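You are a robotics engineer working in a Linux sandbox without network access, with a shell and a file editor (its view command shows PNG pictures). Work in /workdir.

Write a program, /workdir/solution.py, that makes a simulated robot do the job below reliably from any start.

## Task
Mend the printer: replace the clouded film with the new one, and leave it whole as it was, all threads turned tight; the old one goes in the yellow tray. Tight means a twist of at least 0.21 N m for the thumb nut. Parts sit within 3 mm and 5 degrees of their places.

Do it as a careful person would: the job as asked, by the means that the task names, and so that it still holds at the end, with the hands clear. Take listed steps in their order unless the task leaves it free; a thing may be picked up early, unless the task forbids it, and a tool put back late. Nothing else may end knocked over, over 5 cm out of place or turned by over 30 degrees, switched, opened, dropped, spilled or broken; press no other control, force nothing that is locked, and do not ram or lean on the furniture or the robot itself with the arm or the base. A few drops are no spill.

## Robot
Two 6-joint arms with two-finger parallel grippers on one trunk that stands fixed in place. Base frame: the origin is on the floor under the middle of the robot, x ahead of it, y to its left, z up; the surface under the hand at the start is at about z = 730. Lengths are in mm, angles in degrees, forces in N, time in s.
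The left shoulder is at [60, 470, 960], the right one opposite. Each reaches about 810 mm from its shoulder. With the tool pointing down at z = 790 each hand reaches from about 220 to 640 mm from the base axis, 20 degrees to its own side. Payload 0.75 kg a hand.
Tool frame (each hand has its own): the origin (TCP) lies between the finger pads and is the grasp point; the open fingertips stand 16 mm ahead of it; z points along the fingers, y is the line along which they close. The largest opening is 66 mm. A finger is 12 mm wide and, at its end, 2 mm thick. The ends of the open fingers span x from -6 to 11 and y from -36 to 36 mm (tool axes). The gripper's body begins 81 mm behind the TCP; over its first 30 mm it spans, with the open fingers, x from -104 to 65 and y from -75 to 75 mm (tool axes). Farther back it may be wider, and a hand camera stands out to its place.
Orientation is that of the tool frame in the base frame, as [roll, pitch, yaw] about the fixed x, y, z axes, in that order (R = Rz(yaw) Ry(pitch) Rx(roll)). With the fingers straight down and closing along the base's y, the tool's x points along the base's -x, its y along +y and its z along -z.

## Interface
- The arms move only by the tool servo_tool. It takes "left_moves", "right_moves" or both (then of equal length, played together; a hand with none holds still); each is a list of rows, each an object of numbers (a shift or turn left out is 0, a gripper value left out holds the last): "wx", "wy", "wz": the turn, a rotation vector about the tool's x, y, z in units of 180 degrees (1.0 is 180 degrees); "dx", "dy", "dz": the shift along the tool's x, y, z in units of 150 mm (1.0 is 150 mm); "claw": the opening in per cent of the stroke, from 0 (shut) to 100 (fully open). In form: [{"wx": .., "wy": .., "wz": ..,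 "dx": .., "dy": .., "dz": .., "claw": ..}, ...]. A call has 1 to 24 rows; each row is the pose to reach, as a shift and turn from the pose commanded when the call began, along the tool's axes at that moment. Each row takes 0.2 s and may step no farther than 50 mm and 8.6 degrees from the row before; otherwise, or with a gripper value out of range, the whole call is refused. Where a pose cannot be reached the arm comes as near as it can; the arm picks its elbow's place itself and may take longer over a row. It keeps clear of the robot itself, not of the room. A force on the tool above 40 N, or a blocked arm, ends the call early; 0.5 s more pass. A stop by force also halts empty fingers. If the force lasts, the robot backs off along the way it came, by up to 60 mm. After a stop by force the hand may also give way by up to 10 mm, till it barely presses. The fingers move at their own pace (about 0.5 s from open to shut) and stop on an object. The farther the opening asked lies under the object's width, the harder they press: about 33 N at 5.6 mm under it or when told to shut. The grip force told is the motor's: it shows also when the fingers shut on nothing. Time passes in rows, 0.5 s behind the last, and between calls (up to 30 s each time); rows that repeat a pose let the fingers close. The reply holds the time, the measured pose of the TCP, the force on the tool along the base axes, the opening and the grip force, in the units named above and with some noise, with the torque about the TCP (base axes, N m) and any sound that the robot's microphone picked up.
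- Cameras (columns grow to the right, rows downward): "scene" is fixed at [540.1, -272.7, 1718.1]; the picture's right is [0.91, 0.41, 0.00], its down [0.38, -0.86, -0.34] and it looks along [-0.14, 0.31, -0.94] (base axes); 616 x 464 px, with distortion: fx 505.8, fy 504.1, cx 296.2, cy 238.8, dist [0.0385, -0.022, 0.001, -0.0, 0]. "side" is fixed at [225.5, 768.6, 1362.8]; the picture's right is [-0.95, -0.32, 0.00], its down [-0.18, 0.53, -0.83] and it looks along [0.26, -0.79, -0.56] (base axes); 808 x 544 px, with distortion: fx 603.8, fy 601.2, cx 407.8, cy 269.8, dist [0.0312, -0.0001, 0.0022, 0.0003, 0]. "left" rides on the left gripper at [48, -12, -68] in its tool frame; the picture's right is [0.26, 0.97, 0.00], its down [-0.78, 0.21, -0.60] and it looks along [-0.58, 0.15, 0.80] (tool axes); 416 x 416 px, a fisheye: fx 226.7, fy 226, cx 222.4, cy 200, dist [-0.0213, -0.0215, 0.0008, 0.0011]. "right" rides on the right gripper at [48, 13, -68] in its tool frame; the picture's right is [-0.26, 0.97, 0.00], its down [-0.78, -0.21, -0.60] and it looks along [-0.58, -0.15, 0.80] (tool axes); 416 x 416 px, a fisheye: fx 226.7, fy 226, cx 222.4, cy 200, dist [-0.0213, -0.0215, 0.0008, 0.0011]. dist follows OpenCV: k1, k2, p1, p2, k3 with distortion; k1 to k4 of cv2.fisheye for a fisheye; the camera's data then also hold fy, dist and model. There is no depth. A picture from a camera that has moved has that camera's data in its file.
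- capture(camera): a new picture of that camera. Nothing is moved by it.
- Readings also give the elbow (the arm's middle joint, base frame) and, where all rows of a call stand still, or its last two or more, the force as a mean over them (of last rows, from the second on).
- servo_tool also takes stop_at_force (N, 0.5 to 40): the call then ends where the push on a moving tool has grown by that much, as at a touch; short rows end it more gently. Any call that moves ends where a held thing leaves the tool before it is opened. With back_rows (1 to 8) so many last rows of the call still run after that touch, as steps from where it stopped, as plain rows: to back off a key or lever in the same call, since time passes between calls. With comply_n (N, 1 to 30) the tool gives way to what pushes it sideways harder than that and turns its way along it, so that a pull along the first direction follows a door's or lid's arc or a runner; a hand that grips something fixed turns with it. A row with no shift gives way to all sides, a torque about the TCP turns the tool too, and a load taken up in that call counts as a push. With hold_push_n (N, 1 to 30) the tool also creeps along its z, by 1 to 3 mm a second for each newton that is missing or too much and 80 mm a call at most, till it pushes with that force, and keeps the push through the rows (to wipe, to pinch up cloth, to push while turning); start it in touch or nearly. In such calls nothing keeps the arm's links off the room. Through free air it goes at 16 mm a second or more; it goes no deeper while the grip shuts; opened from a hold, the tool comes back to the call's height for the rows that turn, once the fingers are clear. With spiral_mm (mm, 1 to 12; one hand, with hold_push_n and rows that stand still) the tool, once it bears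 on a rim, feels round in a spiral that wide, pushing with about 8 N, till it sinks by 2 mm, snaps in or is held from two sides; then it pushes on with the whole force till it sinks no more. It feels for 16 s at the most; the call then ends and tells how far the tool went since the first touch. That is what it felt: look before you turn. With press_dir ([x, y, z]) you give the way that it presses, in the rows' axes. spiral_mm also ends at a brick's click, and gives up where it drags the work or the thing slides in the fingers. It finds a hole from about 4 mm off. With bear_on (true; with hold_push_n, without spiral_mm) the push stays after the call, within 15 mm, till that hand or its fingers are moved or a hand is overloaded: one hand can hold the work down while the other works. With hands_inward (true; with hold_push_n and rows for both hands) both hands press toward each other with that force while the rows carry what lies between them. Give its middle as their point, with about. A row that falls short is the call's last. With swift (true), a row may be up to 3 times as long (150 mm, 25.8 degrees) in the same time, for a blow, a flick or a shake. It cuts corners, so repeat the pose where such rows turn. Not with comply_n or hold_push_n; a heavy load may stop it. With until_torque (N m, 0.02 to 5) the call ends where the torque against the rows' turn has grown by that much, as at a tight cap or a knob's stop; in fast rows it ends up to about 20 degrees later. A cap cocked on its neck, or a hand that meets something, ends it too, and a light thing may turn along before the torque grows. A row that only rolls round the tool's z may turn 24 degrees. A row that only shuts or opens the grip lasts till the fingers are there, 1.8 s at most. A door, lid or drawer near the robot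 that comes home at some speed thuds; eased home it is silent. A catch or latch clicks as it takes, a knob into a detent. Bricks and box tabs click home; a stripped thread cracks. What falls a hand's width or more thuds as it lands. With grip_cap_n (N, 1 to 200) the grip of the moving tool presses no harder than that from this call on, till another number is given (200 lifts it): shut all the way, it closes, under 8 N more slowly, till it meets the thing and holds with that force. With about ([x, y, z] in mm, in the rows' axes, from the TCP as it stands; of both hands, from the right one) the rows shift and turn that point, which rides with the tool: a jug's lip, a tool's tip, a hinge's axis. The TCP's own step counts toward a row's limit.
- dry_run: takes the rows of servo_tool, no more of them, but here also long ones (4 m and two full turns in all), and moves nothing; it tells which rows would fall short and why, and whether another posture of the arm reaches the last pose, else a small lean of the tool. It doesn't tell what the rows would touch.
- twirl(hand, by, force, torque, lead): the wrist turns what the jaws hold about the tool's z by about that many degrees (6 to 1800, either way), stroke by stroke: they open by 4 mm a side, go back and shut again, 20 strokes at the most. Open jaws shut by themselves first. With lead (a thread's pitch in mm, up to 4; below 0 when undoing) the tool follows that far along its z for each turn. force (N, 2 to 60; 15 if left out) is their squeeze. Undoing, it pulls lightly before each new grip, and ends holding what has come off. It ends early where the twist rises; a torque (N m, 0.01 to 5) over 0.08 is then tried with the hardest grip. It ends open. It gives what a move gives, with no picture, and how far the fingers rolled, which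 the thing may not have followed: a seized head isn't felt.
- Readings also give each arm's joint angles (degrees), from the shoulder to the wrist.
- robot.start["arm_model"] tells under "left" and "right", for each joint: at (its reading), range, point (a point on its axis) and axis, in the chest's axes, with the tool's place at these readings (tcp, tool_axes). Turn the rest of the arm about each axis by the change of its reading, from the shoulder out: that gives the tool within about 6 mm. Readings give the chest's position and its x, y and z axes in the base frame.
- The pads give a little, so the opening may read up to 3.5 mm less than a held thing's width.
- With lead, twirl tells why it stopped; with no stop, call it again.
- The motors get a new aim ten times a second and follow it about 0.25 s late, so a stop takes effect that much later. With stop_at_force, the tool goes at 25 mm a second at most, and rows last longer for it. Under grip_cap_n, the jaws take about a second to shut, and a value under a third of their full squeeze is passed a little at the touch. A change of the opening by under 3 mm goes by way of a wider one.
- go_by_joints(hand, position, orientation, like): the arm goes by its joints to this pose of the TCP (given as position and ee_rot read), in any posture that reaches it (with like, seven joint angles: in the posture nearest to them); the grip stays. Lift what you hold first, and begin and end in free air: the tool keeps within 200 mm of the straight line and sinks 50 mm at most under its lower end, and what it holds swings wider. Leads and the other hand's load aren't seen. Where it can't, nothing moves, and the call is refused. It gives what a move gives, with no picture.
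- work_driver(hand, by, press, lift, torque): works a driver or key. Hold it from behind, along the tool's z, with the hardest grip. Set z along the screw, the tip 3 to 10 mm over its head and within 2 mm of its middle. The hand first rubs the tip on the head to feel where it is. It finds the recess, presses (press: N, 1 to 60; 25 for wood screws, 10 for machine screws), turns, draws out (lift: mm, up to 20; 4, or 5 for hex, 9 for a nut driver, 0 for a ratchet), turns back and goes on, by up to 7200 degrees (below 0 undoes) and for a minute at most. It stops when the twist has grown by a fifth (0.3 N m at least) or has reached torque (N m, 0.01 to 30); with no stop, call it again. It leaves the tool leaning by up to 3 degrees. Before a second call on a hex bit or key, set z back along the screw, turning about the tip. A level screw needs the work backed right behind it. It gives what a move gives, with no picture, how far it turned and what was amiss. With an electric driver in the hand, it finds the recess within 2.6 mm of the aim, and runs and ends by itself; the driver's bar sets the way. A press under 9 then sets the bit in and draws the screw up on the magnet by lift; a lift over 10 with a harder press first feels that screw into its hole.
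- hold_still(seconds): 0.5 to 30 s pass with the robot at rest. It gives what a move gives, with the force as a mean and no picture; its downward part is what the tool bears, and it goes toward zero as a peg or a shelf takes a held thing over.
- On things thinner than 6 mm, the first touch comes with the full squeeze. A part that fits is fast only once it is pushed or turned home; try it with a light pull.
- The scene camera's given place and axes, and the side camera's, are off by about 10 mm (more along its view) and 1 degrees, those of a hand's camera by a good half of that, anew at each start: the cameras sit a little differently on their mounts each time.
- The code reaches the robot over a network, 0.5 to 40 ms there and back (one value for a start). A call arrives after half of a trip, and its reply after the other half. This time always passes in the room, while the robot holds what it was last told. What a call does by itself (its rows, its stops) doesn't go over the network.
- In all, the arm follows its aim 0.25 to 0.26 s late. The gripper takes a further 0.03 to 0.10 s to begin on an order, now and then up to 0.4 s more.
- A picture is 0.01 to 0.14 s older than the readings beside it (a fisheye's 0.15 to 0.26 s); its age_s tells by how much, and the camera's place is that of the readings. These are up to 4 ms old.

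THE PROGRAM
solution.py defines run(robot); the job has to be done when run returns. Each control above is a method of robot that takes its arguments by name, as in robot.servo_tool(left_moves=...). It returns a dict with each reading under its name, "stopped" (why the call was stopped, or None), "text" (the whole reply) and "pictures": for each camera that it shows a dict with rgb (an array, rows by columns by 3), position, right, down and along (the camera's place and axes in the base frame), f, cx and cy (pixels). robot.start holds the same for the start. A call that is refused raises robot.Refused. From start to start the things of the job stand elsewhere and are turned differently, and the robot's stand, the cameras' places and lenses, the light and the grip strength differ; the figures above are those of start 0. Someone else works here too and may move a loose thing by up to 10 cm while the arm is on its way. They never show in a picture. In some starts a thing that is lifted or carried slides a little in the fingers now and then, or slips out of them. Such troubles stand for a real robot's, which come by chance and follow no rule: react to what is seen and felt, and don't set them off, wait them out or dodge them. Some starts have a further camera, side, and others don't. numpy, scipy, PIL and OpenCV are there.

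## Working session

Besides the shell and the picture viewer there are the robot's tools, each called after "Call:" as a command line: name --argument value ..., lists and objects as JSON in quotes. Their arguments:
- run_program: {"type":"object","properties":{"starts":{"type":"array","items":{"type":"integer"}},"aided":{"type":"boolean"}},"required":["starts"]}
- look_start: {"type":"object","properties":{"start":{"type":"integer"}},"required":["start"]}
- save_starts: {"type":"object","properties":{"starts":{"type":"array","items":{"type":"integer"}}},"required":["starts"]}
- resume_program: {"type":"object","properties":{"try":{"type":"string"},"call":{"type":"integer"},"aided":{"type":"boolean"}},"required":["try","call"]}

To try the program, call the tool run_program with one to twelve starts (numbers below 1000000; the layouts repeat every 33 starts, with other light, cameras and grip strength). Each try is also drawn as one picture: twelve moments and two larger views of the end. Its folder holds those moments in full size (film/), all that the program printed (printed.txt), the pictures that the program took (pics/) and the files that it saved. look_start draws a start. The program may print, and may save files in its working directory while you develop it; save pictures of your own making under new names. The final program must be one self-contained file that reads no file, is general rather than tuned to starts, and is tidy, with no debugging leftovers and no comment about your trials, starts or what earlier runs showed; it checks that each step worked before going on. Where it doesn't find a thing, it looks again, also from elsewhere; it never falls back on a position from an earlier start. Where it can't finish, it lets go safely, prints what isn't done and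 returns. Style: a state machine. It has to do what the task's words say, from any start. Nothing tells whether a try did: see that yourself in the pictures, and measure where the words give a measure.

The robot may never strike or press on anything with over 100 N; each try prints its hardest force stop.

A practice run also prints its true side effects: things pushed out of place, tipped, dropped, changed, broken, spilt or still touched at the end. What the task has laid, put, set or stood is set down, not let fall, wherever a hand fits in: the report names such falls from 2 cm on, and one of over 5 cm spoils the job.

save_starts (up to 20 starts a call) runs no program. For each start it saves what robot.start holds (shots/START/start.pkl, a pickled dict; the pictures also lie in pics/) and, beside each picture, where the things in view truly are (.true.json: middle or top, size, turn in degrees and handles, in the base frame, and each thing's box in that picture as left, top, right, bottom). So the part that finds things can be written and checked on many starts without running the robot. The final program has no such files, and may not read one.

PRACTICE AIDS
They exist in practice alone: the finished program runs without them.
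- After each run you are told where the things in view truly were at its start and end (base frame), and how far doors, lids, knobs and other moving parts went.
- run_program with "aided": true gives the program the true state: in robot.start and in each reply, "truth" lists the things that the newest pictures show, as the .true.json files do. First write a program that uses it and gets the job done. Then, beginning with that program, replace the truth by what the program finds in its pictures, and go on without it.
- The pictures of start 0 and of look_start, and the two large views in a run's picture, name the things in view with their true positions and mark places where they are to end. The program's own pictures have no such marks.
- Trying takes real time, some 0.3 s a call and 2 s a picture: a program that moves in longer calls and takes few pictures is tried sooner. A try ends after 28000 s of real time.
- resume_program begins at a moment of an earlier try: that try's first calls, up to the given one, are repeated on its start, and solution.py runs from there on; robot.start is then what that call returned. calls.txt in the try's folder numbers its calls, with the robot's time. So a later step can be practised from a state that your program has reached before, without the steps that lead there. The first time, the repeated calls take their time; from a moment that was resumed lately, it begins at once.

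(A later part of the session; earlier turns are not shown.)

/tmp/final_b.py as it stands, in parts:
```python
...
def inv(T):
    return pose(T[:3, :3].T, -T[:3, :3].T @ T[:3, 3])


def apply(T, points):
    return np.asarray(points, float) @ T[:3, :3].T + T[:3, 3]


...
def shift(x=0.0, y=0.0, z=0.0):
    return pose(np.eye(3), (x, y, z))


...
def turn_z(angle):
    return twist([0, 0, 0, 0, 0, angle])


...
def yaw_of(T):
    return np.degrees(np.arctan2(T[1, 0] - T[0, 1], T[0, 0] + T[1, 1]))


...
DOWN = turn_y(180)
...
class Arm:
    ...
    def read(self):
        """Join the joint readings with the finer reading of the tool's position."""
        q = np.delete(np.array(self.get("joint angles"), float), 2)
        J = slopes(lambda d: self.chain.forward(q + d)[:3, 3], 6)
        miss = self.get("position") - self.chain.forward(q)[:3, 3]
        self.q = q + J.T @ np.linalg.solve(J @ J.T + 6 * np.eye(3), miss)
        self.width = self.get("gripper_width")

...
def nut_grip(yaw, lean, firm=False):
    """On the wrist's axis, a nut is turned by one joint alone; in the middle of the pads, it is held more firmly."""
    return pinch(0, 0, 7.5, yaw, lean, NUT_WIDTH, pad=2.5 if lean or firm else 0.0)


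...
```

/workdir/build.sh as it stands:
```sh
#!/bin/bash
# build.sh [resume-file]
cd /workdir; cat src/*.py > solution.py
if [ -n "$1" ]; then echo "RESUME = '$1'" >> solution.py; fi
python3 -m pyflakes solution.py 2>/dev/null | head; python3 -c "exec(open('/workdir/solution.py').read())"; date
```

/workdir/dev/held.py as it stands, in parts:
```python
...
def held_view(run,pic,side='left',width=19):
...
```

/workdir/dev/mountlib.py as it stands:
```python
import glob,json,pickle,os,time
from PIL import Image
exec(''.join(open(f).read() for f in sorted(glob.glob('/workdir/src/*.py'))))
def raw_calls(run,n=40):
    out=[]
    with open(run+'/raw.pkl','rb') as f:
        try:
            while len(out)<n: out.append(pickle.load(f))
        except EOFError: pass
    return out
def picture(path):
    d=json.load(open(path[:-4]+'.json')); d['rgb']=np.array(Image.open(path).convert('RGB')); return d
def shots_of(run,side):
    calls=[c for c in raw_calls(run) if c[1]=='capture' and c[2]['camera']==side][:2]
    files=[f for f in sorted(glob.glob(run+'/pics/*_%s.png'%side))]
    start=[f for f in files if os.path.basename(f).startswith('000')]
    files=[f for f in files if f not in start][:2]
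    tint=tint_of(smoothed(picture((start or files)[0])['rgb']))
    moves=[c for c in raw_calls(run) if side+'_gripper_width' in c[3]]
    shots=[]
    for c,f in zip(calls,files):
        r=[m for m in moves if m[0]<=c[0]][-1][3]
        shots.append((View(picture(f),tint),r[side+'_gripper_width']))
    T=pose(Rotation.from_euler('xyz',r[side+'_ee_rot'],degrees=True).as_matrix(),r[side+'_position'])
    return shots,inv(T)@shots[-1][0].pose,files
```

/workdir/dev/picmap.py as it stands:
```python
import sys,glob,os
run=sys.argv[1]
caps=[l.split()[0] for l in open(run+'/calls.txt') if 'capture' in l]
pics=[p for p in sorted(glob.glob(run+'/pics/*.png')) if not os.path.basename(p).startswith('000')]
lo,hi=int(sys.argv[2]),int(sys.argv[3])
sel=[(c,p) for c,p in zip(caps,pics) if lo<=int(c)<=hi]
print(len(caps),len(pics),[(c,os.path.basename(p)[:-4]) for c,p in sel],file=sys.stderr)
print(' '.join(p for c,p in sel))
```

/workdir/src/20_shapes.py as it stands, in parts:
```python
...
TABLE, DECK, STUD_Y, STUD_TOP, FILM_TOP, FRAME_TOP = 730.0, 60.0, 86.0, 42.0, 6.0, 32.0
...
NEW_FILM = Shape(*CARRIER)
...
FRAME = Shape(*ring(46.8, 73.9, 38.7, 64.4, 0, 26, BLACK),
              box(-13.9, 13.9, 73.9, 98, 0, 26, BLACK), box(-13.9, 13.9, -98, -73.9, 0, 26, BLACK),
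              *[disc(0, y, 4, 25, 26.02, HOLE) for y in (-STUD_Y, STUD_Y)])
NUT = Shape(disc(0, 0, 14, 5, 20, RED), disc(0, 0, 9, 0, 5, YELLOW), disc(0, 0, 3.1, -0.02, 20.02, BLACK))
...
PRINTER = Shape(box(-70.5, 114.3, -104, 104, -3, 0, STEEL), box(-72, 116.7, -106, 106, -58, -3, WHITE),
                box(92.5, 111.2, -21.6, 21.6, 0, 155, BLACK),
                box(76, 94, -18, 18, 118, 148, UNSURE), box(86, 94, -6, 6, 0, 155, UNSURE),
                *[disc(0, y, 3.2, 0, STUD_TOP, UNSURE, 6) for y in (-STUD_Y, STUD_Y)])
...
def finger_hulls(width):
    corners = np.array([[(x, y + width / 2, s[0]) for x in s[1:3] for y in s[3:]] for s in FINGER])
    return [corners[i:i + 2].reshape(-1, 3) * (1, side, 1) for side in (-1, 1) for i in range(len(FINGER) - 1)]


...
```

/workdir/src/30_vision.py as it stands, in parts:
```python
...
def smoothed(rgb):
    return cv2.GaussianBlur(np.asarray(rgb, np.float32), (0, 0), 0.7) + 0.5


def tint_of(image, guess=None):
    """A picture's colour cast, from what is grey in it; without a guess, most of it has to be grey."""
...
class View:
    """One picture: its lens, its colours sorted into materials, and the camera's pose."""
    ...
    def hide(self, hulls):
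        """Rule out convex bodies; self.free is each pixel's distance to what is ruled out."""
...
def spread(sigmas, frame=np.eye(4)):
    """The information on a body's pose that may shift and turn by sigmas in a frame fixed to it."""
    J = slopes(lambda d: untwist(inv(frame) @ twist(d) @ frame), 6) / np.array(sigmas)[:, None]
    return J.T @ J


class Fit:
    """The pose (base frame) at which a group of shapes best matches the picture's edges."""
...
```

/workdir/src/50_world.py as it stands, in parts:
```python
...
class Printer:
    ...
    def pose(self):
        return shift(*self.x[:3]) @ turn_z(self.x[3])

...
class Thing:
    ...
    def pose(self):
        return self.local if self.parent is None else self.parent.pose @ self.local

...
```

```bash
cd /workdir && python3 - <<'EOF'
L=[l.split() for l in open('runs/061_start770/calls.txt') if l[0].isdigit()]
out=[];n=0
for l in L[250:]:
    if l[3]=='capture':
        out.append('%d|C%s@%s'%(n,l[0],l[1])); n=0
    else: n+=1
print(' '.join(out))
EOF
python3 dev/picmap.py runs/061_start770 330 542 >/dev/null
```

```text
1|C252@390.8 3|C256@393.5 9|C266@401.9 3|C270@406.4 0|C271@406.9 1|C273@413.9 1|C275@416.3 6|C282@423.1 2|C285@429.6 5|C291@434.6 1|C293@435.9 3|C297@438.9 2|C300@441.6 3|C304@453.2 1|C306@457.9 1|C308@462.5 5|C314@473.4 5|C320@484.3 5|C326@495.4 6|C333@507.2 3|C337@516.7 9|C347@526.4 0|C348@527.0 2|C351@536.7 1|C353@538.8 3|C357@543.2 1|C359@547.5 2|C362@550.0 5|C368@554.1 3|C372@556.8 2|C375@559.4 1|C377@563.9 1|C379@568.5 4|C384@578.3 3|C388@587.2 3|C392@596.1 5|C398@606.4 3|C402@615.2 3|C406@623.1 20|C427@639.9 21|C449@657.5 9|C459@665.8 7|C467@672.4 11|C479@682.7 7|C487@689.7 11|C499@700.5 2|C502@707.1 1|C504@709.3 17|C522@723.6 0|C523@724.2 2|C526@733.3 1|C528@735.5 8|C537@743.0 0|C538@743.5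 1|C540@745.8 1|C542@749.8119 119 [('333', '374_right'), ('337', '378_right'), ('347', '388_right'), ('348', '389_scene'), ('351', '392_left'), ('353', '394_left'), ('357', '398_left'), ('359', '400_left'), ('362', '403_left'), ('368', '409_left'), ('372', '414_left'), ('375', '417_left'), ('377', '419_left'), ('379', '421_left'), ('384', '426_left'), ('388', '431_left'), ('392', '435_left'), ('398', '441_left'), ('402', '445_left'), ('406', '450_left'), ('427', '471_left'), ('449', '494_left'), ('459', '504_left'), ('467', '512_left'), ('479', '524_left'), ('487', '533_left'), ('499', '545_scene'), ('502', '548_right'), ('504', '550_right'), ('522', '568_right'), ('523', '569_scene'), ('526', '572_left'), ('528', '574_left'), ('537', '583_left'), ('538', '584_scene'), ('540', '586_left'), ('542', '588_scene')]
```

View /workdir/runs/061_start770/film.png

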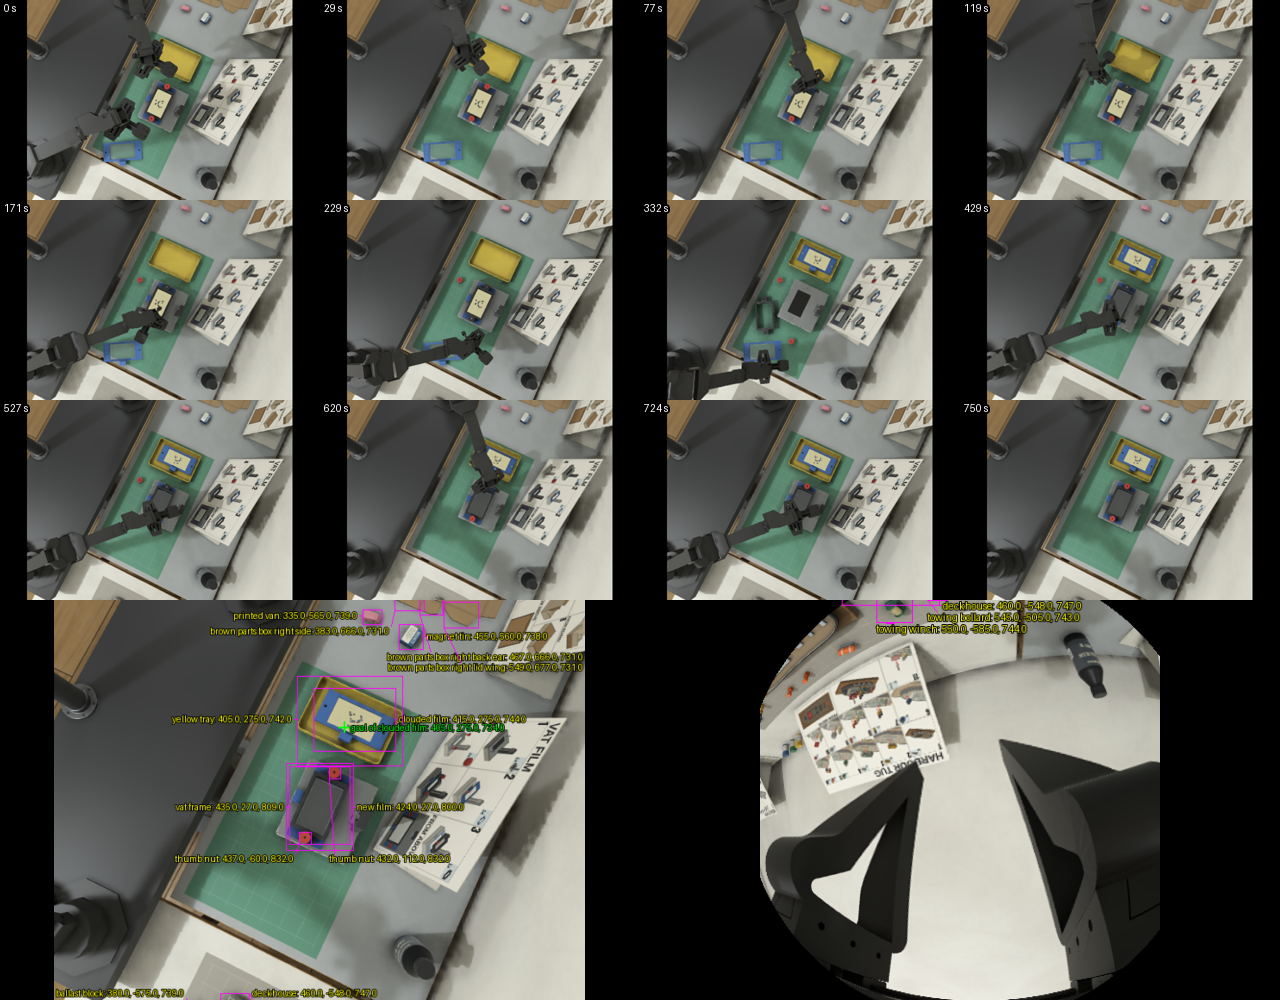

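```bash
cd /workdir && cmp solution.py old/final_g.py && ./build.sh && sed -n 1,200p src/40_arm.py | sed -n 95,215p
```

```text
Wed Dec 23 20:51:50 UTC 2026
            swift = swift or size > 1
            steps += list(np.linspace(last, q, int(size / 3) + 2)[1:])
        for i in range(0, len(steps), 24):
            origin, rows = inv(self.chain.forward(self.command)), []
            for self.command in steps[i:i + 24]:
                x = untwist(origin @ self.chain.forward(self.command)) / (150, 150, 150, 180, 180, 180)
                rows.append(dict(zip(("dx", "dy", "dz", "wx", "wy", "wz"), x.round(7).tolist())))
            if width is not None and i == 0:
                rows[0]["claw"] = float(np.clip(100 * width / FULL_OPEN, 0, 100))
            reply = self.link.call("servo_tool", swift=bool(swift), **{self.name + "_moves": rows})
            if reply["stopped"]:
                raise Trouble(reply["stopped"])
            if "out of reach" in reply["text"]:
                self.guess_command()

    def drive(self, path, rest=0, free=True, width=None):
        """Go through joint angles, leading each joint by its friction; in free air, adapt that lead."""
        dev_drop(self, path)  #DBG
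        commands, first, last, way = [], self.q, self.q, np.zeros(6)
        for q in path:
            if joint_margin(q) < -5:
                trace('beyond reach', q, self.chain.forward(q)[:3, 3])  #DBG
                raise Trouble(f"a pose lies beyond the {self.name} arm's reach")
            moves = (np.abs(q - last) > LEAST_STEP) | ((q - last) * way > 0)
            way, last = np.where(moves, np.sign(q - last), way), np.where(moves, q, last)
            low, high = self.band(q)
            commands.append(last + (low + high) / 2 + way * (high - low) / 2)
        self.send(commands + commands[-1:] * rest, width)
        LOG.setdefault('moves', []).append((LOG['calls'], self.name, free, first, last, self.q, way, self.extra_lead.copy(), len(path), rest))  #DBG
        if np.abs(last - first).max() > 3:
            self.extra_lead *= 0.5
        elif free:
            self.extra_lead = np.clip(self.extra_lead + 0.4 * (last - self.q) * [way < 0, way > 0], -0.4, 0.4)

    def through(self, corners, pace, turn):
        """Rows of joint angles along straight lines between corners, at so many mm and degrees a row."""
        steps = [untwist(inv(self.pose_at(a)) @ self.pose_at(a + (b - a) / 10)) * 10
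                 for a, b in zip(corners, corners[1:])]
        rows = np.cumsum([0] + [max(norm(x[:3]) / pace, norm(x[3:]) / turn, 1e-6) for x in steps])
        return np.array([np.interp(eased(rows[-1]) * rows[-1], rows, angles) for angles in np.transpose(corners)]).T

    def move(self, T, pace=15.0, **options):
        """Go straight to a pose close by, at so many mm a row."""
        start = self.pose
        x = untwist(inv(start) @ T)
        shares = eased(max(norm(x[:3]) / pace, norm(x[3:]) / 6))
        self.drive([self.joints_for(start @ twist(x * f)) for f in shares], **options)

    def rise(self, height, **options):
        self.move(shift(z=height) @ self.pose, **options)

    def slide(self, height, step, most_lag=5):
        """Go up or down in steps for as long as the hand follows and nothing bears it; tell whether it got there.

        On the way up it steers against the arm's sag, which would cant a part on its studs.
        """
        start, steer = self.pose, np.zeros(6)
        for z in np.linspace(0, height, int(np.ceil(abs(height) / step)) + 1)[1:]:
            self.move(self.pose_at(self.joints_for(shift(z=z) @ start) + steer), pace=5, free=False)
            reached = self.pose[2, 3] - start[2, 3]
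            trace('   slide %.1f lag %.1f' % (z, (z - reached) * np.sign(height)), (self.pose - start)[:2, 3], untwist(self.pose @ inv(start))[3:], self.get('contact_force'))  #DBG
            if globals().get('WATCH') and height > 0: watch(self)  #DBG
            if (z - reached) * np.sign(height) > most_lag or (height < 0 and self.get("contact_force")[2] > BEARING):
                return False
            if height > 0:
                steer += 0.6 * (self.joints_for(shift(z=reached) @ start) - self.q)
        return True

    def stir(self, T, radius, roll=0.0):
        """Keep pressing while the wrist takes the tool round a pose in a spiral, rocking it about the vertical."""
        start = self.pose

        def offset(A):
            return np.r_[(A - start)[:2, 3], yaw_of(A @ inv(start))]

        phase = np.arange(0, 7 * radius, np.pi / 4)
        size = np.interp(phase, (0, phase[-4], phase[-1]), (1 / radius, 1, 0))
        spiral = np.array([radius * np.cos(phase), radius * np.sin(phase), roll * np.sin(0.6 * phase)]) * size
        J = slopes(lambda d: offset(self.pose_at(self.q + np.r_[0, 0, 0, d])), 3)
        turns = np.linalg.solve(J, spiral + offset(T)[:, None]).T
        leads = np.where(np.diff(turns, axis=0, prepend=0) < 0, *self.band(self.q)[:, 3:])
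        self.send([np.r_[self.command[:3], wrist] for wrist in self.q[3:] + turns + leads], None)

    def feel_for_hole(self):
        """The robot's own search, which presses harder than stir."""
        self.link.call("servo_tool", hold_push_n=4, spiral_mm=4, press_dir=(-self.pose[2, :3]).tolist(),
                       **{self.name + "_moves": [{"dz": 0}] * 2})
        self.guess_command()
        self.fix_command()

    def settle(self, T, side=0.6, height=1.5, roll=None, point=(0, 0, 0)):
        """Creep up on a pose in free air; the wrist, which sticks least, makes the last small steps."""
        def miss(q):
            A = self.pose_at(q)
            return np.r_[apply(A, point) - apply(T, point), untwist(A @ inv(T))[3:]] / allowed

        allowed = np.array([side, side, height, 0.8, 0.8, roll or 0.7 * side])
        for _ in range(5):
            left = miss(self.q)
            if np.abs(left).max() < 1:
                break
            J = slopes(lambda d: miss(self.q + np.r_[0, 0, 0, d]), 3)
            change = -np.linalg.lstsq(J, left, rcond=None)[0]
            if np.abs(left + J @ change).max() < 0.9:
                self.drive([self.q + np.r_[0, 0, 0, change]])
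            else:
```

Call:
run_program --starts '[770,783]' --aided true

```text
start 770: the program ran to its end; ended at 657 s after 437 calls; force stops 0; side effects: none; picture: runs/062_start770/film.png
truly, at the start (base frame, mm): new film middle [373.0, -285.0, 740.0], turned 30.0 degrees; vat frame middle [433.0, 25.0, 809.0], turned -90.0 degrees; thumb nut middle [433.0, 111.0, 832.0], turned -90.0 degrees; thumb nut middle [433.0, -61.0, 832.0], turned -90.0 degrees; clouded film middle [423.0, 25.0, 800.0], turned -90.0 degrees; yellow tray top [405.0, 275.0, 734.0], turned -90.0 degrees; small printer middle [455.0, 25.0, 837.0], turned -90.0 degrees; yellow tray middle [405.0, 275.0, 742.0], turned -90.0 degrees; vat film leaflet middle [731.0, 187.0, 863.0], turned -98.0 degrees
truly, at the end (base frame, mm): new film middle [423.0, 25.0, 800.0], turned -90.0 degrees; vat frame middle [433.0, 26.0, 809.0], turned -90.0 degrees; thumb nut middle [433.0, 111.0, 832.0], turned 96.0 degrees; thumb nut middle [433.0, -61.0, 832.0], turned 72.0 degrees; clouded film middle [413.0, 275.0, 744.0], turned 0.0 degrees; yellow tray top [405.0, 275.0, 734.0], turned -90.0 degrees; deckhouse middle [460.0, -548.0, 747.0], turned -95.0 degrees; ballast block middle [380.0, -575.0, 739.0], turned -82.0 degrees; magnet tin middle [455.0, 560.0, 738.0], turned -98.0 degrees; printed van middle [335.0, 565.0, 739.0], turned 10.0 degrees; towing bollard middle [545.0, -505.0, 743.0], turned -98.0 degrees; towing winch middle [550.0, -585.0, 744.0], turned -80.0 degrees; brown parts box right side middle [383.0, 666.0, 731.0], turned to 0.0 degrees (shut 90.0, open 0.0); brown parts box right back ear middle [467.0, 666.0, 731.0], turned to 0.0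 degrees (shut 90.0, open 0.0); yellow tray middle [405.0, 275.0, 742.0], turned -90.0 degrees; brown parts box right lid wing middle [549.0, 677.0, 731.0], turned to 0.0 degrees (shut 90.0, open 0.0)
truly, parts that move: brown parts box right side turns from 90 (shut) to 0 (open) degrees: 0 at the start, 0 to 0 on the way, 0 at the end; brown parts box right back ear turns from 90 (shut) to 0 (open) degrees: 0 at the start, 0 to 0 on the way, 0 at the end; brown parts box right front ear turns from 90 (shut) to 0 (open) degrees: -0 at the start, -0 to -0 on the way, -0 at the end; brown parts box right lid wing turns from 90 (shut) to 0 (open) degrees: 0 at the start, 0 to 0 on the way, 0 at the end; brown parts box back wall turns from 90 (shut) to 0 (open) degrees: -0 at the start, -0 to -0 on the way, -0 at the end
The new film is in, both thumb nuts are tight, and the clouded film lies in the tray.

start 783: the program ran to its end; ended at 942 s after 639 calls; force stops 0; side effects: none; picture: runs/062_start783/film.png
truly, at the start (base frame, mm): new film middle [555.0, -188.0, 740.0], turned -65.0 degrees; vat frame middle [483.0, 75.0, 809.0], turned -90.0 degrees; thumb nut middle [483.0, 161.0, 832.0], turned -90.0 degrees; thumb nut middle [483.0, -11.0, 832.0], turned -90.0 degrees; clouded film middle [473.0, 75.0, 800.0], turned -90.0 degrees; yellow tray top [455.0, 325.0, 734.0], turned -90.0 degrees; small printer middle [505.0, 75.0, 837.0], turned -90.0 degrees; yellow tray middle [455.0, 325.0, 742.0], turned -90.0 degrees
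truly, at the end (base frame, mm): new film middle [472.0, 74.0, 800.0], turned -90.0 degrees; vat frame middle [481.0, 74.0, 809.0], turned -90.0 degrees; thumb nut middle [482.0, 160.0, 832.0], turned -14.0 degrees; thumb nut middle [482.0, -12.0, 832.0], turned -69.0 degrees; clouded film middle [458.0, 328.0, 744.0], turned 0.0 degrees; yellow tray top [455.0, 325.0, 734.0], turned -90.0 degrees; ballast block middle [430.0, -525.0, 739.0], turned -82.0 degrees; deckhouse middle [510.0, -498.0, 747.0], turned -95.0 degrees; printed van middle [385.0, 615.0, 739.0], turned 10.0 degrees; magnet tin middle [505.0, 610.0, 738.0], turned -98.0 degrees; yellow tray middle [455.0, 325.0, 742.0], turned -90.0 degrees; towing winch middle [600.0, -535.0, 744.0], turned -80.0 degrees; towing bollard middle [595.0, -455.0, 743.0], turned -98.0 degrees; brown parts box right side middle [433.0, 716.0, 731.0], turned to 0.0 degrees (shut 90.0, open 0.0); brown parts box right front ear middle [346.0, 716.0, 731.0], turned to -0.0 degrees (shut 90.0, open 0.0); brown parts box right back ear middle [517.0, 716.0, 731.0], turned to 0.0 degrees (shut 90.0, open 0.0)
truly, parts that move: brown parts box right side turns from 90 (shut) to 0 (open) degrees: 0 at the start, 0 to 0 on the way, 0 at the end; brown parts box right front ear turns from 90 (shut) to 0 (open) degrees: -0 at the start, -0 to -0 on the way, -0 at the end; brown parts box right back ear turns from 90 (shut) to 0 (open) degrees: 0 at the start, 0 to 0 on the way, 0 at the end
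The new film is in, both thumb nuts are tight, and the clouded film lies in the tray.
```

```bash
cd /workdir && cp old/final_g.py solution.py && for r in 770 783; do echo == $r; grep -n "tight at" -A2 runs/062_start$r/log.txt | cut -c1-220; done; n=$(grep -n "tight at" runs/062_start770/log.txt | head -1 | cut -d: -f1); sed -n "$((n-28)),$((n+40))p" runs/062_start770/log.txt | cut -c1-170
```

```text
== 770
499:[406 620s]   tight at -50.0 0.46 [0.   0.21 0.14 0.14 0.21 0.2  0.27 0.37 0.42 0.48 0.54]
500-[410 623s]   look left q 0.76 227 [-0.28  0.    0.28 -0.18 -0.52 -0.22]
501-[410 623s]   measure left thumb nut q 1.00 66 [ 0.85  0.55 -0.11  0.03 -0.   -5.88] err [-6.6  3.2 -0.8] 10 tilt 0
--
522:[427 641s]   tight at -44.0 0.46 [0.   0.14 0.15 0.18 0.23 0.29 0.41 0.44 0.48 0.51]
523-[431 644s]   look right q 0.89 270 [-0.5   0.69  0.11  0.2  -0.28  0.13]
524-[431 644s]   measure right thumb nut q 1.00 60 [-0.64  0.9   0.37 -0.04  0.13  7.91] err [-6.2  2.3 -1. ] -6 tilt 0
== 783
673:[610 906s]   tight at -38.0 0.46 [0.   0.12 0.16 0.22 0.27 0.32 0.41 0.47 0.52]
674-[614 909s]   look left q 0.84 231 [-0.33 -0.14 -0.86  0.11  0.22 -0.22]
675-[614 909s]   measure left thumb nut q 1.00 56 [-0.41  0.57  0.71 -0.03 -0.03  4.01] err [-0.6  1.7  1.3] -8 tilt 0
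--
695:[629 926s]   tight at -38.0 0.46 [0.   0.18 0.16 0.19 0.21 0.25 0.3  0.46 0.53]
696-[633 929s]   look right q 0.91 370 [ 0.17 -0.02 -0.8   0.19 -0.3   0.05]
697-[633 929s]   measure right thumb nut q 1.00 67 [-0.32 -0.9   0.22 -0.01 -0.15  7.48] err [-0.1  1.4  0.3] 0 tilt 0
[382 588s]   grip 26.0 32.8
[383 591s]    turned -300 to 512 z 34.3 [14.0, -12.9, 5.4] [0.3, 0.47, 0.03] 26.0 [-0.04 -0.71 -0.12] -211.4
[385 595s]   look left q 0.78 192 [-0.29  0.45 -0.55  0.04  0.47  0.09]
[385 595s]   measure left thumb nut q 1.00 74 [-0.92 -0.98 -0.04  0.02 -0.    0.97] err [-6.2  2.5 -0.1] 1 tilt 0
[385 595s]    settled 0 [ 0.28  0.33  0.91 -0.64 -0.49 -1.05]
[386 596s]   grip 26.0 33.0
[387 600s]    turned -301 to 211 z 33.4 [6.4, -5.8, 1.1] [0.34, 0.38, -0.04] 26.0 [ 0.15 -0.24 -1.26] -211.4
[389 604s]   look left q 0.80 198 [-0.11  0.09 -0.35 -0.02  0.45  0.07]
[389 604s]   measure left thumb nut q 1.00 70 [-1.4   0.25  0.14 -0.01 -0.02  0.01] err [-6.1  2.3 -0.8] 1 tilt 0
[389 604s]    settled 0 [-0.29 -0.07  1.47 -0.58 -0.54 -0.08]
[390 605s]   grip 26.0 33.3
[391 607s]    turned -201 to 10 z 33.0 [-2.4, 1.9, 0.2] [0.23, 0.58, 0.06] 26.0 [ 0.86 -0.31 -2.12] -111.5
[391 607s] STATE tighten left thumb nut cpu 68
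[391 607s]   strokes left (0, np.float64(-211.94146812221024), np.float64(118.05853187778976))
[393 610s]   look left q 0.70 149 [-0.01 -0.45  0.26 -0.1   0.18  0.31]
[393 610s]   measure left thumb nut q 1.00 81 [ 0.91 -0.42  0.04 -0.07  0.03 -0.41] err [-6.5  3.1 -0.3] -1 tilt 0
[395 612s]    settled 2 [-0.63 -0.28 -1.01 -0.39  0.07  0.18]
[396 613s]   grip 26.2 33.4
[397 614s]    turned -6 to 4 z 33.0 [-18.6, 17.9, -11.1] [-0.45, -0.47, 0.21] 26.2 [0.06 0.3  0.95] 2.0
[398 614s]    turned -6 to -2 z 33.0 [-17.9, 15.7, -8.6] [0.03, -0.21, 0.14] 26.2 [0.05 0.32 0.89] -3.4
[399 615s]    turned -6 to -8 z 33.0 [-11.8, 9.1, -6.1] [0.36, -0.07, 0.14] 26.2 [0.07 0.33 0.94] -8.7
[400 616s]    turned -6 to -14 z 33.0 [4.0, -3.9, 0.3] [0.5, 0.25, 0.21] 26.2 [0.15 0.04 1.  ] -14.0
[401 616s]    turned -6 to -20 z 33.0 [3.0, -4.5, -0.3] [0.54, 0.2, 0.2] 26.2 [0.18 0.1  0.98] -19.0
[402 617s]    turned -6 to -26 z 32.9 [8.0, -8.1, 1.2] [0.49, 0.32, 0.27] 26.2 [0.08 0.09 0.99] -23.7
[403 618s]    turned -6 to -32 z 32.9 [1.6, -3.2, -0.4] [0.27, -0.04, 0.37] 26.2 [0.14 0.13 0.98] -28.1
[404 619s]    turned -6 to -38 z 32.9 [1.2, -2.1, 0.0] [0.3, 0.0, 0.42] 26.2 [0.2  0.39 0.97] -32.5
[405 619s]    turned -6 to -44 z 32.9 [1.7, -3.2, -0.1] [0.21, 0.01, 0.48] 26.2 [0.27 0.39 0.96] -36.5
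[406 620s]    turned -6 to -50 z 32.9 [3.4, -5.0, -0.6] [0.44, 0.14, 0.54] 26.2 [0.19 0.4  0.94] -40.4
[406 620s]   tight at -50.0 0.46 [0.   0.21 0.14 0.14 0.21 0.2  0.27 0.37 0.42 0.48 0.54]
[410 623s]   look left q 0.76 227 [-0.28  0.    0.28 -0.18 -0.52 -0.22]
[410 623s]   measure left thumb nut q 1.00 66 [ 0.85  0.55 -0.11  0.03 -0.   -5.88] err [-6.6  3.2 -0.8] 10 tilt 0
[410 623s] STATE decide left thumb nut cpu 69
[411 623s] STATE tighten right thumb nut cpu 69
[411 623s]   strokes right (0, np.float64(-119.53105481507913), np.float64(210.46894518492087))
[411 623s]   route left 788 0 12 [ 9. 30.]
[412 627s]   route right 788 0 11 [30. 12.]
[414 630s]   look right q 0.91 183 [-0.3  -0.28  0.06  0.03 -0.01  0.04]
[414 630s]   measure right thumb nut q 1.00 69 [ 0.22  1.21 -0.19 -0.05  0.01  1.25] err [-5.9  2.3 -0.8] -1 tilt 0
[416 632s]   look right q 0.86 233 [ 0.6  -0.59  0.07  0.06  0.05 -0.09]
[416 632s]   measure right thumb nut q 0.96 78 [ 0.13  1.19 -0.39  0.04  0.01 -0.12] err [-5.9  2.3 -1.1] -1 tilt 0
[417 634s]    settled 1 [ 0.23  0.01  1.4   0.55 -0.08  0.07]
[418 634s]   grip 26.2 32.8
[419 635s]    turned -6 to 4 z 32.3 [-7.1, -7.9, -6.7] [0.29, -0.29, 0.14] 26.2 [-0.07  0.22 -1.54] 92.5
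[420 636s]    turned -6 to -2 z 32.3 [-8.9, -8.8, -8.3] [0.11, -0.16, 0.15] 26.2 [-0.06  0.31 -1.56] 87.2
[421 637s]    turned -6 to -8 z 32.3 [-8.3, -9.6, -7.3] [0.07, -0.13, 0.18] 26.2 [-0.06  0.49 -1.58] 82.2
[422 638s]    turned -6 to -14 z 32.3 [-18.9, -20.8, -9.5] [0.41, -0.47, 0.23] 26.2 [-0.02  0.51 -1.59] 77.5
[423 638s]    turned -6 to -20 z 32.3 [-11.6, -14.4, -8.9] [0.39, -0.19, 0.29] 26.2 [-0.09  0.51 -1.57] 72.6
[424 639s]    turned -6 to -26 z 32.3 [-16.2, -18.2, -9.6] [0.51, -0.48, 0.41] 26.2 [ 0.01  0.59 -1.58] 68.2
[425 640s]    turned -6 to -32 z 32.2 [-11.7, -12.8, -3.0] [0.39, -0.37, 0.44] 26.2 [ 0.14  0.55 -1.72] 64.2
[426 640s]    turned -6 to -38 z 32.2 [-16.3, -19.2, -3.8] [0.47, -0.44, 0.48] 26.2 [ 0.17  0.52 -1.74] 60.3
[427 641s]    turned -6 to -44 z 32.2 [-16.2, -18.0, -2.3] [0.45, -0.42, 0.51] 26.2 [ 0.41  0.58 -1.77] 56.5
[427 641s]   tight at -44.0 0.46 [0.   0.14 0.15 0.18 0.23 0.29 0.41 0.44 0.48 0.51]
[431 644s]   look right q 0.89 270 [-0.5   0.69  0.11  0.2  -0.28  0.13]
[431 644s]   measure right thumb nut q 1.00 60 [-0.64  0.9   0.37 -0.04  0.13  7.91] err [-6.2  2.3 -1. ] -6 tilt 0
[431 644s] STATE decide right thumb nut cpu 70
[432 644s]   search scene clouded film q 0.97 146 [406.87 286.52 734.01] 90 tilt 1 err [-6.2  1.6  0.1] 0 tilt 0
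[432 644s]   search scene tray q 0.77 72 [400.82 277.69 727.6 ] 90 tilt 0 err [-4.2  2.7 -2.4] -90 tilt 0
[432 644s] STATE inspect right thumb nut cpu 73
[432 644s]   route right 788 0 14 [16. 30.]
[433 650s]   route left 788 0 10 [30. 30.]
[435 654s]   look left q 0.83 250 [ 0.35 -0.06 -0.56  0.25 -0.09  0.29]
[435 654s]   search left frame q 0.97 114 [427.27  29.3  793.34] 0 tilt 0 err [-5.7  3.3 -2.7] -0 tilt 0
[435 654s]   search left left thumb nut q 1.00 44 [425.55 113.59 821.61] 160 tilt 0 err [-7.5  2.6 -0.4] 4 tilt 0
[435 654s]   search left right thumb nut q 1.00 36 [426.29 -57.42 820.7 ] 161 tilt 0 err [-6.7  3.6 -1.3] -1 tilt 0
[435 654s]   route left 789 0 13 [30. 30.]
[437 658s]   search scene clouded film q 0.97 145 [406.86 286.52 734.01] 90 tilt 1 err [-6.2  1.6  0.1] 0 tilt 0
[437 658s]   search scene tray q 0.77 72 [400.8  277.68 727.6 ] 90 tilt 0 err [-4.2  2.7 -2.4] -90 tilt 0
```

```bash
cd /workdir && python3 - <<'EOF'
import cv2,numpy as np
R='runs/061_start770/pics/'
ims=[]
for n in '450 471 494 504 512 524 533 574 583'.split():
    im=cv2.imread(R+n+'_left.png')[70:270,120:330]
    im=cv2.resize(im,None,fx=2.4,fy=2.4,interpolation=cv2.INTER_CUBIC); cv2.putText(im,n,(5,20),0,0.7,(0,255,255),2); ims.append(im)
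cv2.imwrite('/tmp/x.png',np.vstack([np.hstack(ims[i:i+3]) for i in (0,3,6)]))
EOF
```

```text
(no output)
```

View /tmp/x.png

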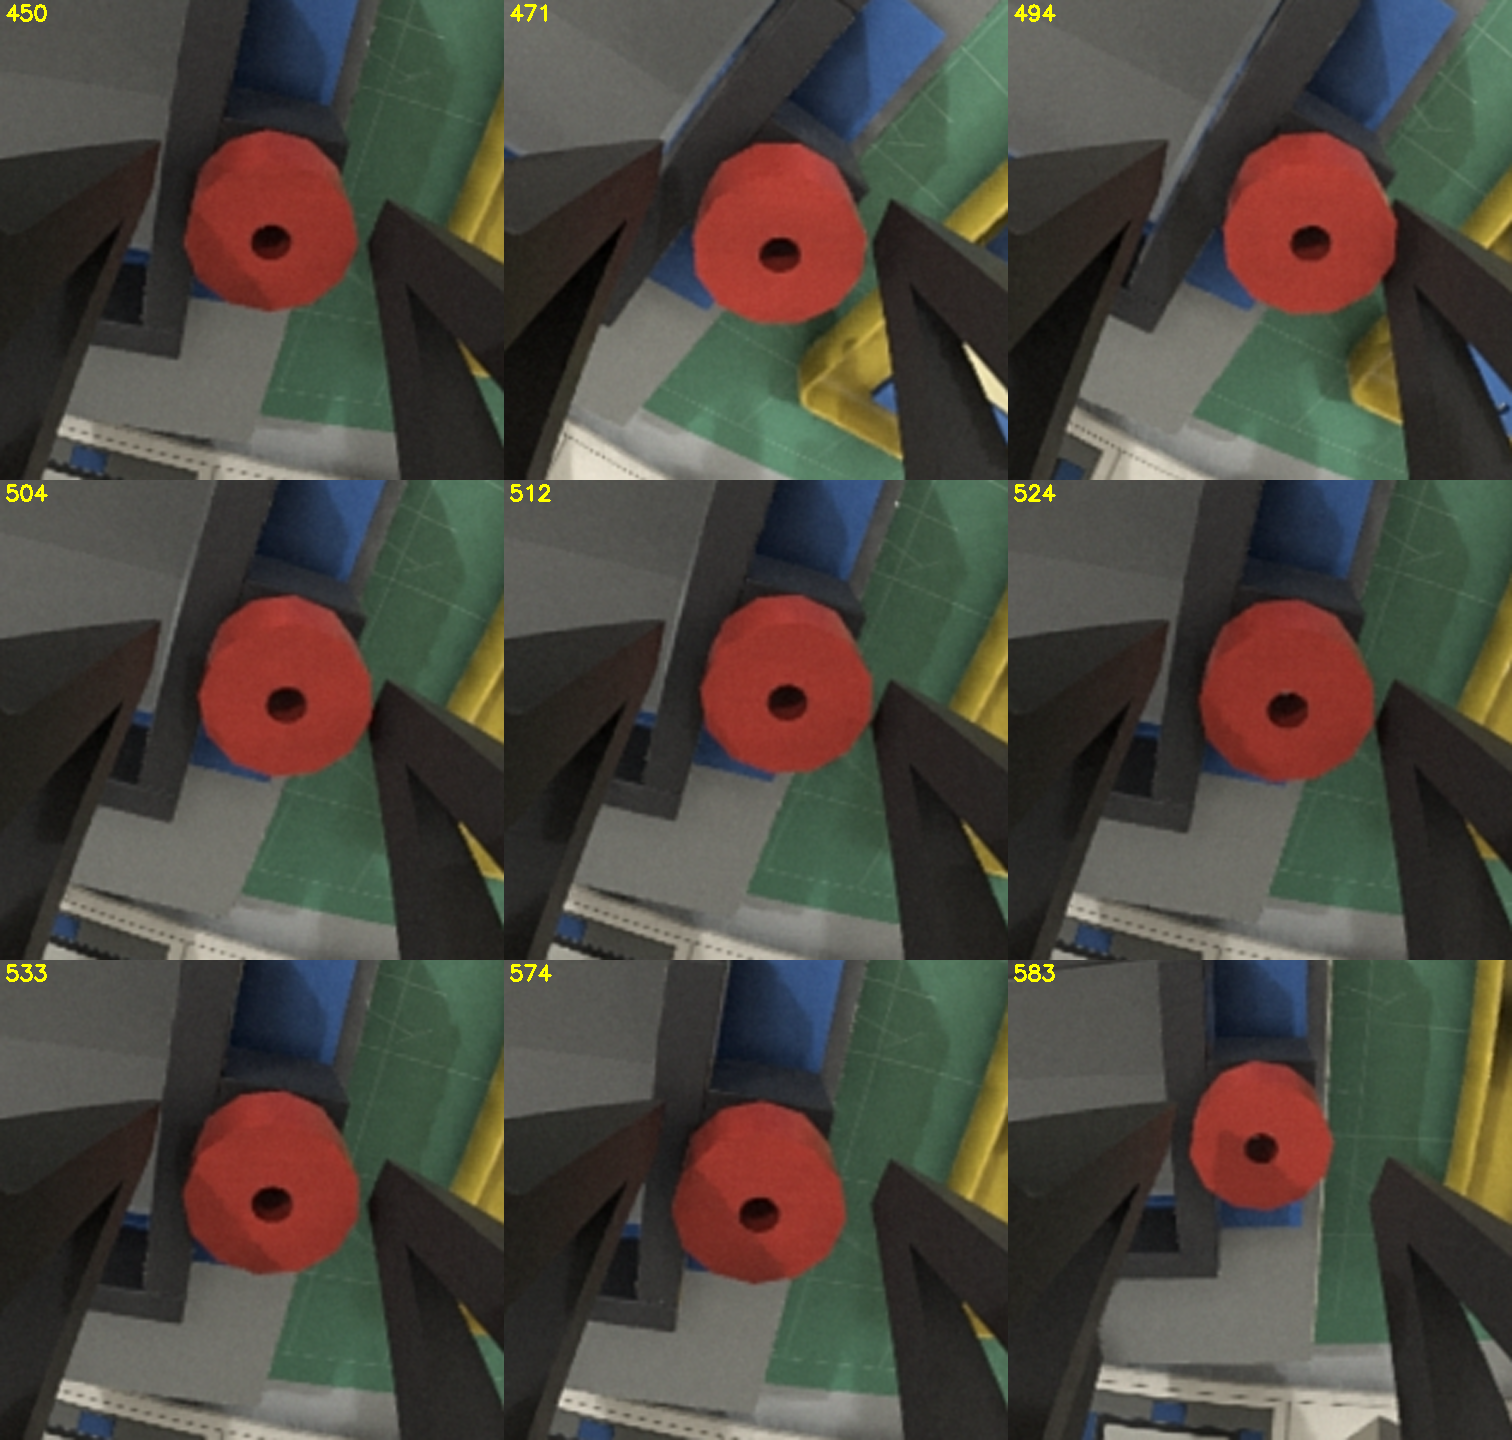

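```bash
cd /workdir && export OMP_NUM_THREADS=1 OPENBLAS_NUM_THREADS=1 && cat > /tmp/t3.py <<'EOF'
__name__='x'
exec(open('/workdir/dev/held.py').read())
run='/workdir/runs/061_start770'
_,mount,q=held_view(run,'450_left.png')
t0=tint_of(smoothed(picture(run+'/pics/000_left.png')['rgb']))
for n in '421 426 431 435 441 445 450 471 494 504 512 524 533 574 583'.split():
    v=View(picture(run+'/pics/%s_left.png'%n),t0)
    tool=v.pose@inv(mount)
    v.hide([apply(tool,h) for h in finger_hulls(41)])
    best=None
    for yaw in (0,10,20):
        g=shift(z=-25*(n=='583'))@tool@inv(nut_grip(yaw,0).tool)
        f=Fit(v,[(NUT,shift())],g,spread((5,5,5,1,1,20)),[],20)
        if best is None or f.count*f.quality>best.count*best.quality: best=f
    P0=shift(*best.pose[:3,3])@shift(0,-STUD_Y,-FRAME_TOP)
    group=[(PRINTER,shift()),(FRAME,shift(z=FILM_TOP)),(NEW_FILM,shift())]
    fs=[Fit(v,group,P0,spread((10,10,10,6,6,8)),[(NUT,best.pose)],20,best.pose@turn_z(a-yaw_of(best.pose))@shift(0,-STUD_Y,-FRAME_TOP)) for a in (-9,-6,-3,0,3,6,9)]
    fp=max(fs,key=lambda f:f.count*f.quality)
    L=inv(fp.pose)@best.pose
    print(n,'q %.2f %.2f'%(best.quality,fp.quality),'tool yaw %.1f'%yaw_of(tool@DOWN),'nut yaw mod30 %.1f'%(yaw_of(best.pose)%30),'rel printer %.1f'%(yaw_of(L)%30),L[:3,3].round(1),'printer',fp.pose[:2,3].round(1),'%.1f'%yaw_of(fp.pose),'nut in tool',(inv(tool)@best.pose)[:3,3].round(1))
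EOF
python3 /tmp/t3.py; sed -n 450,502p runs/061_start770/calls.txt | awk '{printf "%s:%.1f%s ", $1,$2-p,($4=="capture"?"C":""); p=$2}'; echo; sed -n 526,540p runs/061_start770/calls.txt | awk '{printf "%s:%.1f%s ", $1,$2-p,($4=="capture"?"C":""); p=$2}'; echo;  sed -n 400,451p runs/061_start770/calls.txt | awk '{printf "%s:%.1f%s ", $1,$2-p,($4=="capture"?"C":""); p=$2}'; echo; sed -n 390,412p runs/062_start770/calls.txt | awk '{printf "%s:%.1f%s ", $1,$2-p,($4=="capture"?"C":""); p=$2}'
```

```text
421 q 0.99 0.76 tool yaw 93.5 nut yaw mod30 19.3 rel printer 12.4 [-1.1 84.8 38.1] printer [440.4  11.7] 6.8 nut in tool [ 1.6 -1.  19.1]
426 q 0.98 0.73 tool yaw 93.0 nut yaw mod30 19.4 rel printer 12.4 [-1.1 84.7 37.2] printer [439.7  11.7] 7.0 nut in tool [ 0.6 -0.6 23. ]
431 q 0.96 0.74 tool yaw 94.1 nut yaw mod30 20.3 rel printer 13.2 [-1.  84.7 36.3] printer [440.1  11.9] 7.1 nut in tool [ 0.8 -0.3 22.9]
435 q 0.97 0.74 tool yaw 94.2 nut yaw mod30 19.3 rel printer 12.3 [-1.  84.6 35.7] printer [440.  12.] 7.0 nut in tool [ 1.7 -1.8 22.5]
441 q 0.98 0.76 tool yaw 93.5 nut yaw mod30 18.8 rel printer 11.7 [-0.9 84.7 34.7] printer [439.8  11.8] 7.1 nut in tool [-0.2  0.2 23.4]
445 q 0.98 0.74 tool yaw 94.3 nut yaw mod30 18.7 rel printer 11.7 [-0.9 84.7 33.9] printer [440.2  12. ] 7.0 nut in tool [-0.3  0.5 23.7]
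450 q 1.00 0.71 tool yaw 3.4 nut yaw mod30 19.1 rel printer 12.2 [-1.9 85.1 33.6] printer [432.8  20.5] 6.9 nut in tool [ 0.9  0.7 23.8]
471 q 1.00 0.89 tool yaw 28.2 nut yaw mod30 27.8 rel printer 21.1 [-1.1 84.6 33.8] printer [432.3  17.2] 6.7 nut in tool [-0.5  1.8 22.2]
494 q 0.96 0.83 tool yaw 21.8 nut yaw mod30 17.1 rel printer 10.4 [-0.9 84.4 33.9] printer [432.1  17.8] 6.7 nut in tool [ 2.2  5.6 22.8]
504 q 0.97 0.73 tool yaw 8.7 nut yaw mod30 17.2 rel printer 10.5 [-1.1 85.  32.9] printer [431.5  19.6] 6.7 nut in tool [ 3.9  2.4 24.7]
512 q 0.95 0.73 tool yaw 8.1 nut yaw mod30 12.0 rel printer 5.0 [-1.7 85.  32.9] printer [431.8  19.7] 6.9 nut in tool [ 3.7  1.9 25.7]
524 q 1.00 0.76 tool yaw 4.1 nut yaw mod30 10.1 rel printer 3.2 [-1.6 85.2 32.7] printer [432.1  20.4] 6.9 nut in tool [ 3.2  1.4 23.8]
533 q 0.95 0.76 tool yaw 2.1 nut yaw mod30 12.3 rel printer 5.5 [-1.7 85.3 32.5] printer [432.   21.3] 6.8 nut in tool [ 1.3  0.6 22.2]
574 q 0.98 0.85 tool yaw 1.6 nut yaw mod30 13.9 rel printer 7.0 [-1.9 85.7 32.4] printer [432.1  21.6] 6.8 nut in tool [-1.5 -1.5 22.5]
583 q 1.00 0.74 tool yaw -8.6 nut yaw mod30 12.8 rel printer 5.6 [ 0.1 85.6 32.8] printer [432.   21.3] 7.2 nut in tool [-0.4 -2.  45.3]
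450:658.6 451:0.9 452:0.8 453:0.7 454:0.9 455:0.7 456:0.8 457:0.7 458:1.7 459:0.0C 460:1.2 461:1.0 462:0.7 463:0.7 464:0.7 465:0.8 466:1.5 467:0.0C 468:1.7 469:0.7 470:0.9 471:0.7 472:0.7 473:0.9 474:0.8 475:0.7 476:0.7 477:0.8 478:1.7 479:0.0C 480:1.2 481:0.9 482:1.0 483:0.7 484:0.7 485:0.8 486:1.7 487:0.0C 488:1.8 489:0.8 490:0.9 491:0.7 492:0.9 493:0.8 494:0.7 495:0.7 496:0.8 497:1.2 498:1.5 499:0.0C 500:3.2 501:3.3 502:0.1C 
526:733.3C 527:2.2 528:0.0C 529:1.2 530:0.8 531:0.9 532:0.7 533:0.7 534:0.8 535:0.9 536:1.5 537:0.0C 538:0.5C 539:2.3 540:0.0C 
400:611.0 401:4.1 402:0.1C 403:1.3 404:3.4 405:3.2 406:0.0C 407:1.1 408:0.8 409:0.9 410:0.7 411:0.7 412:0.8 413:0.7 414:0.7 415:0.7 416:0.8 417:0.7 418:0.7 419:0.8 420:0.7 421:0.7 422:0.7 423:0.7 424:0.8 425:0.7 426:2.3 427:0.1C 428:1.2 429:0.8 430:0.7 431:0.9 432:0.7 433:0.8 434:0.7 435:0.7 436:0.8 437:0.7 438:0.9 439:0.7 440:0.8 441:0.7 442:0.7 443:0.8 444:0.7 445:0.7 446:0.7 447:0.8 448:2.1 449:0.0C 450:1.1 451:0.9 
390:604.9 391:2.4 392:2.6 393:0.0C 394:1.2 395:0.7 396:0.9 397:0.9 398:0.7 399:0.7 400:0.8 401:0.7 402:0.7 403:0.7 404:0.8 405:0.7 406:0.7 407:0.8 408:0.9 409:1.5 410:0.0C 411:0.4C 412:3.2 
```

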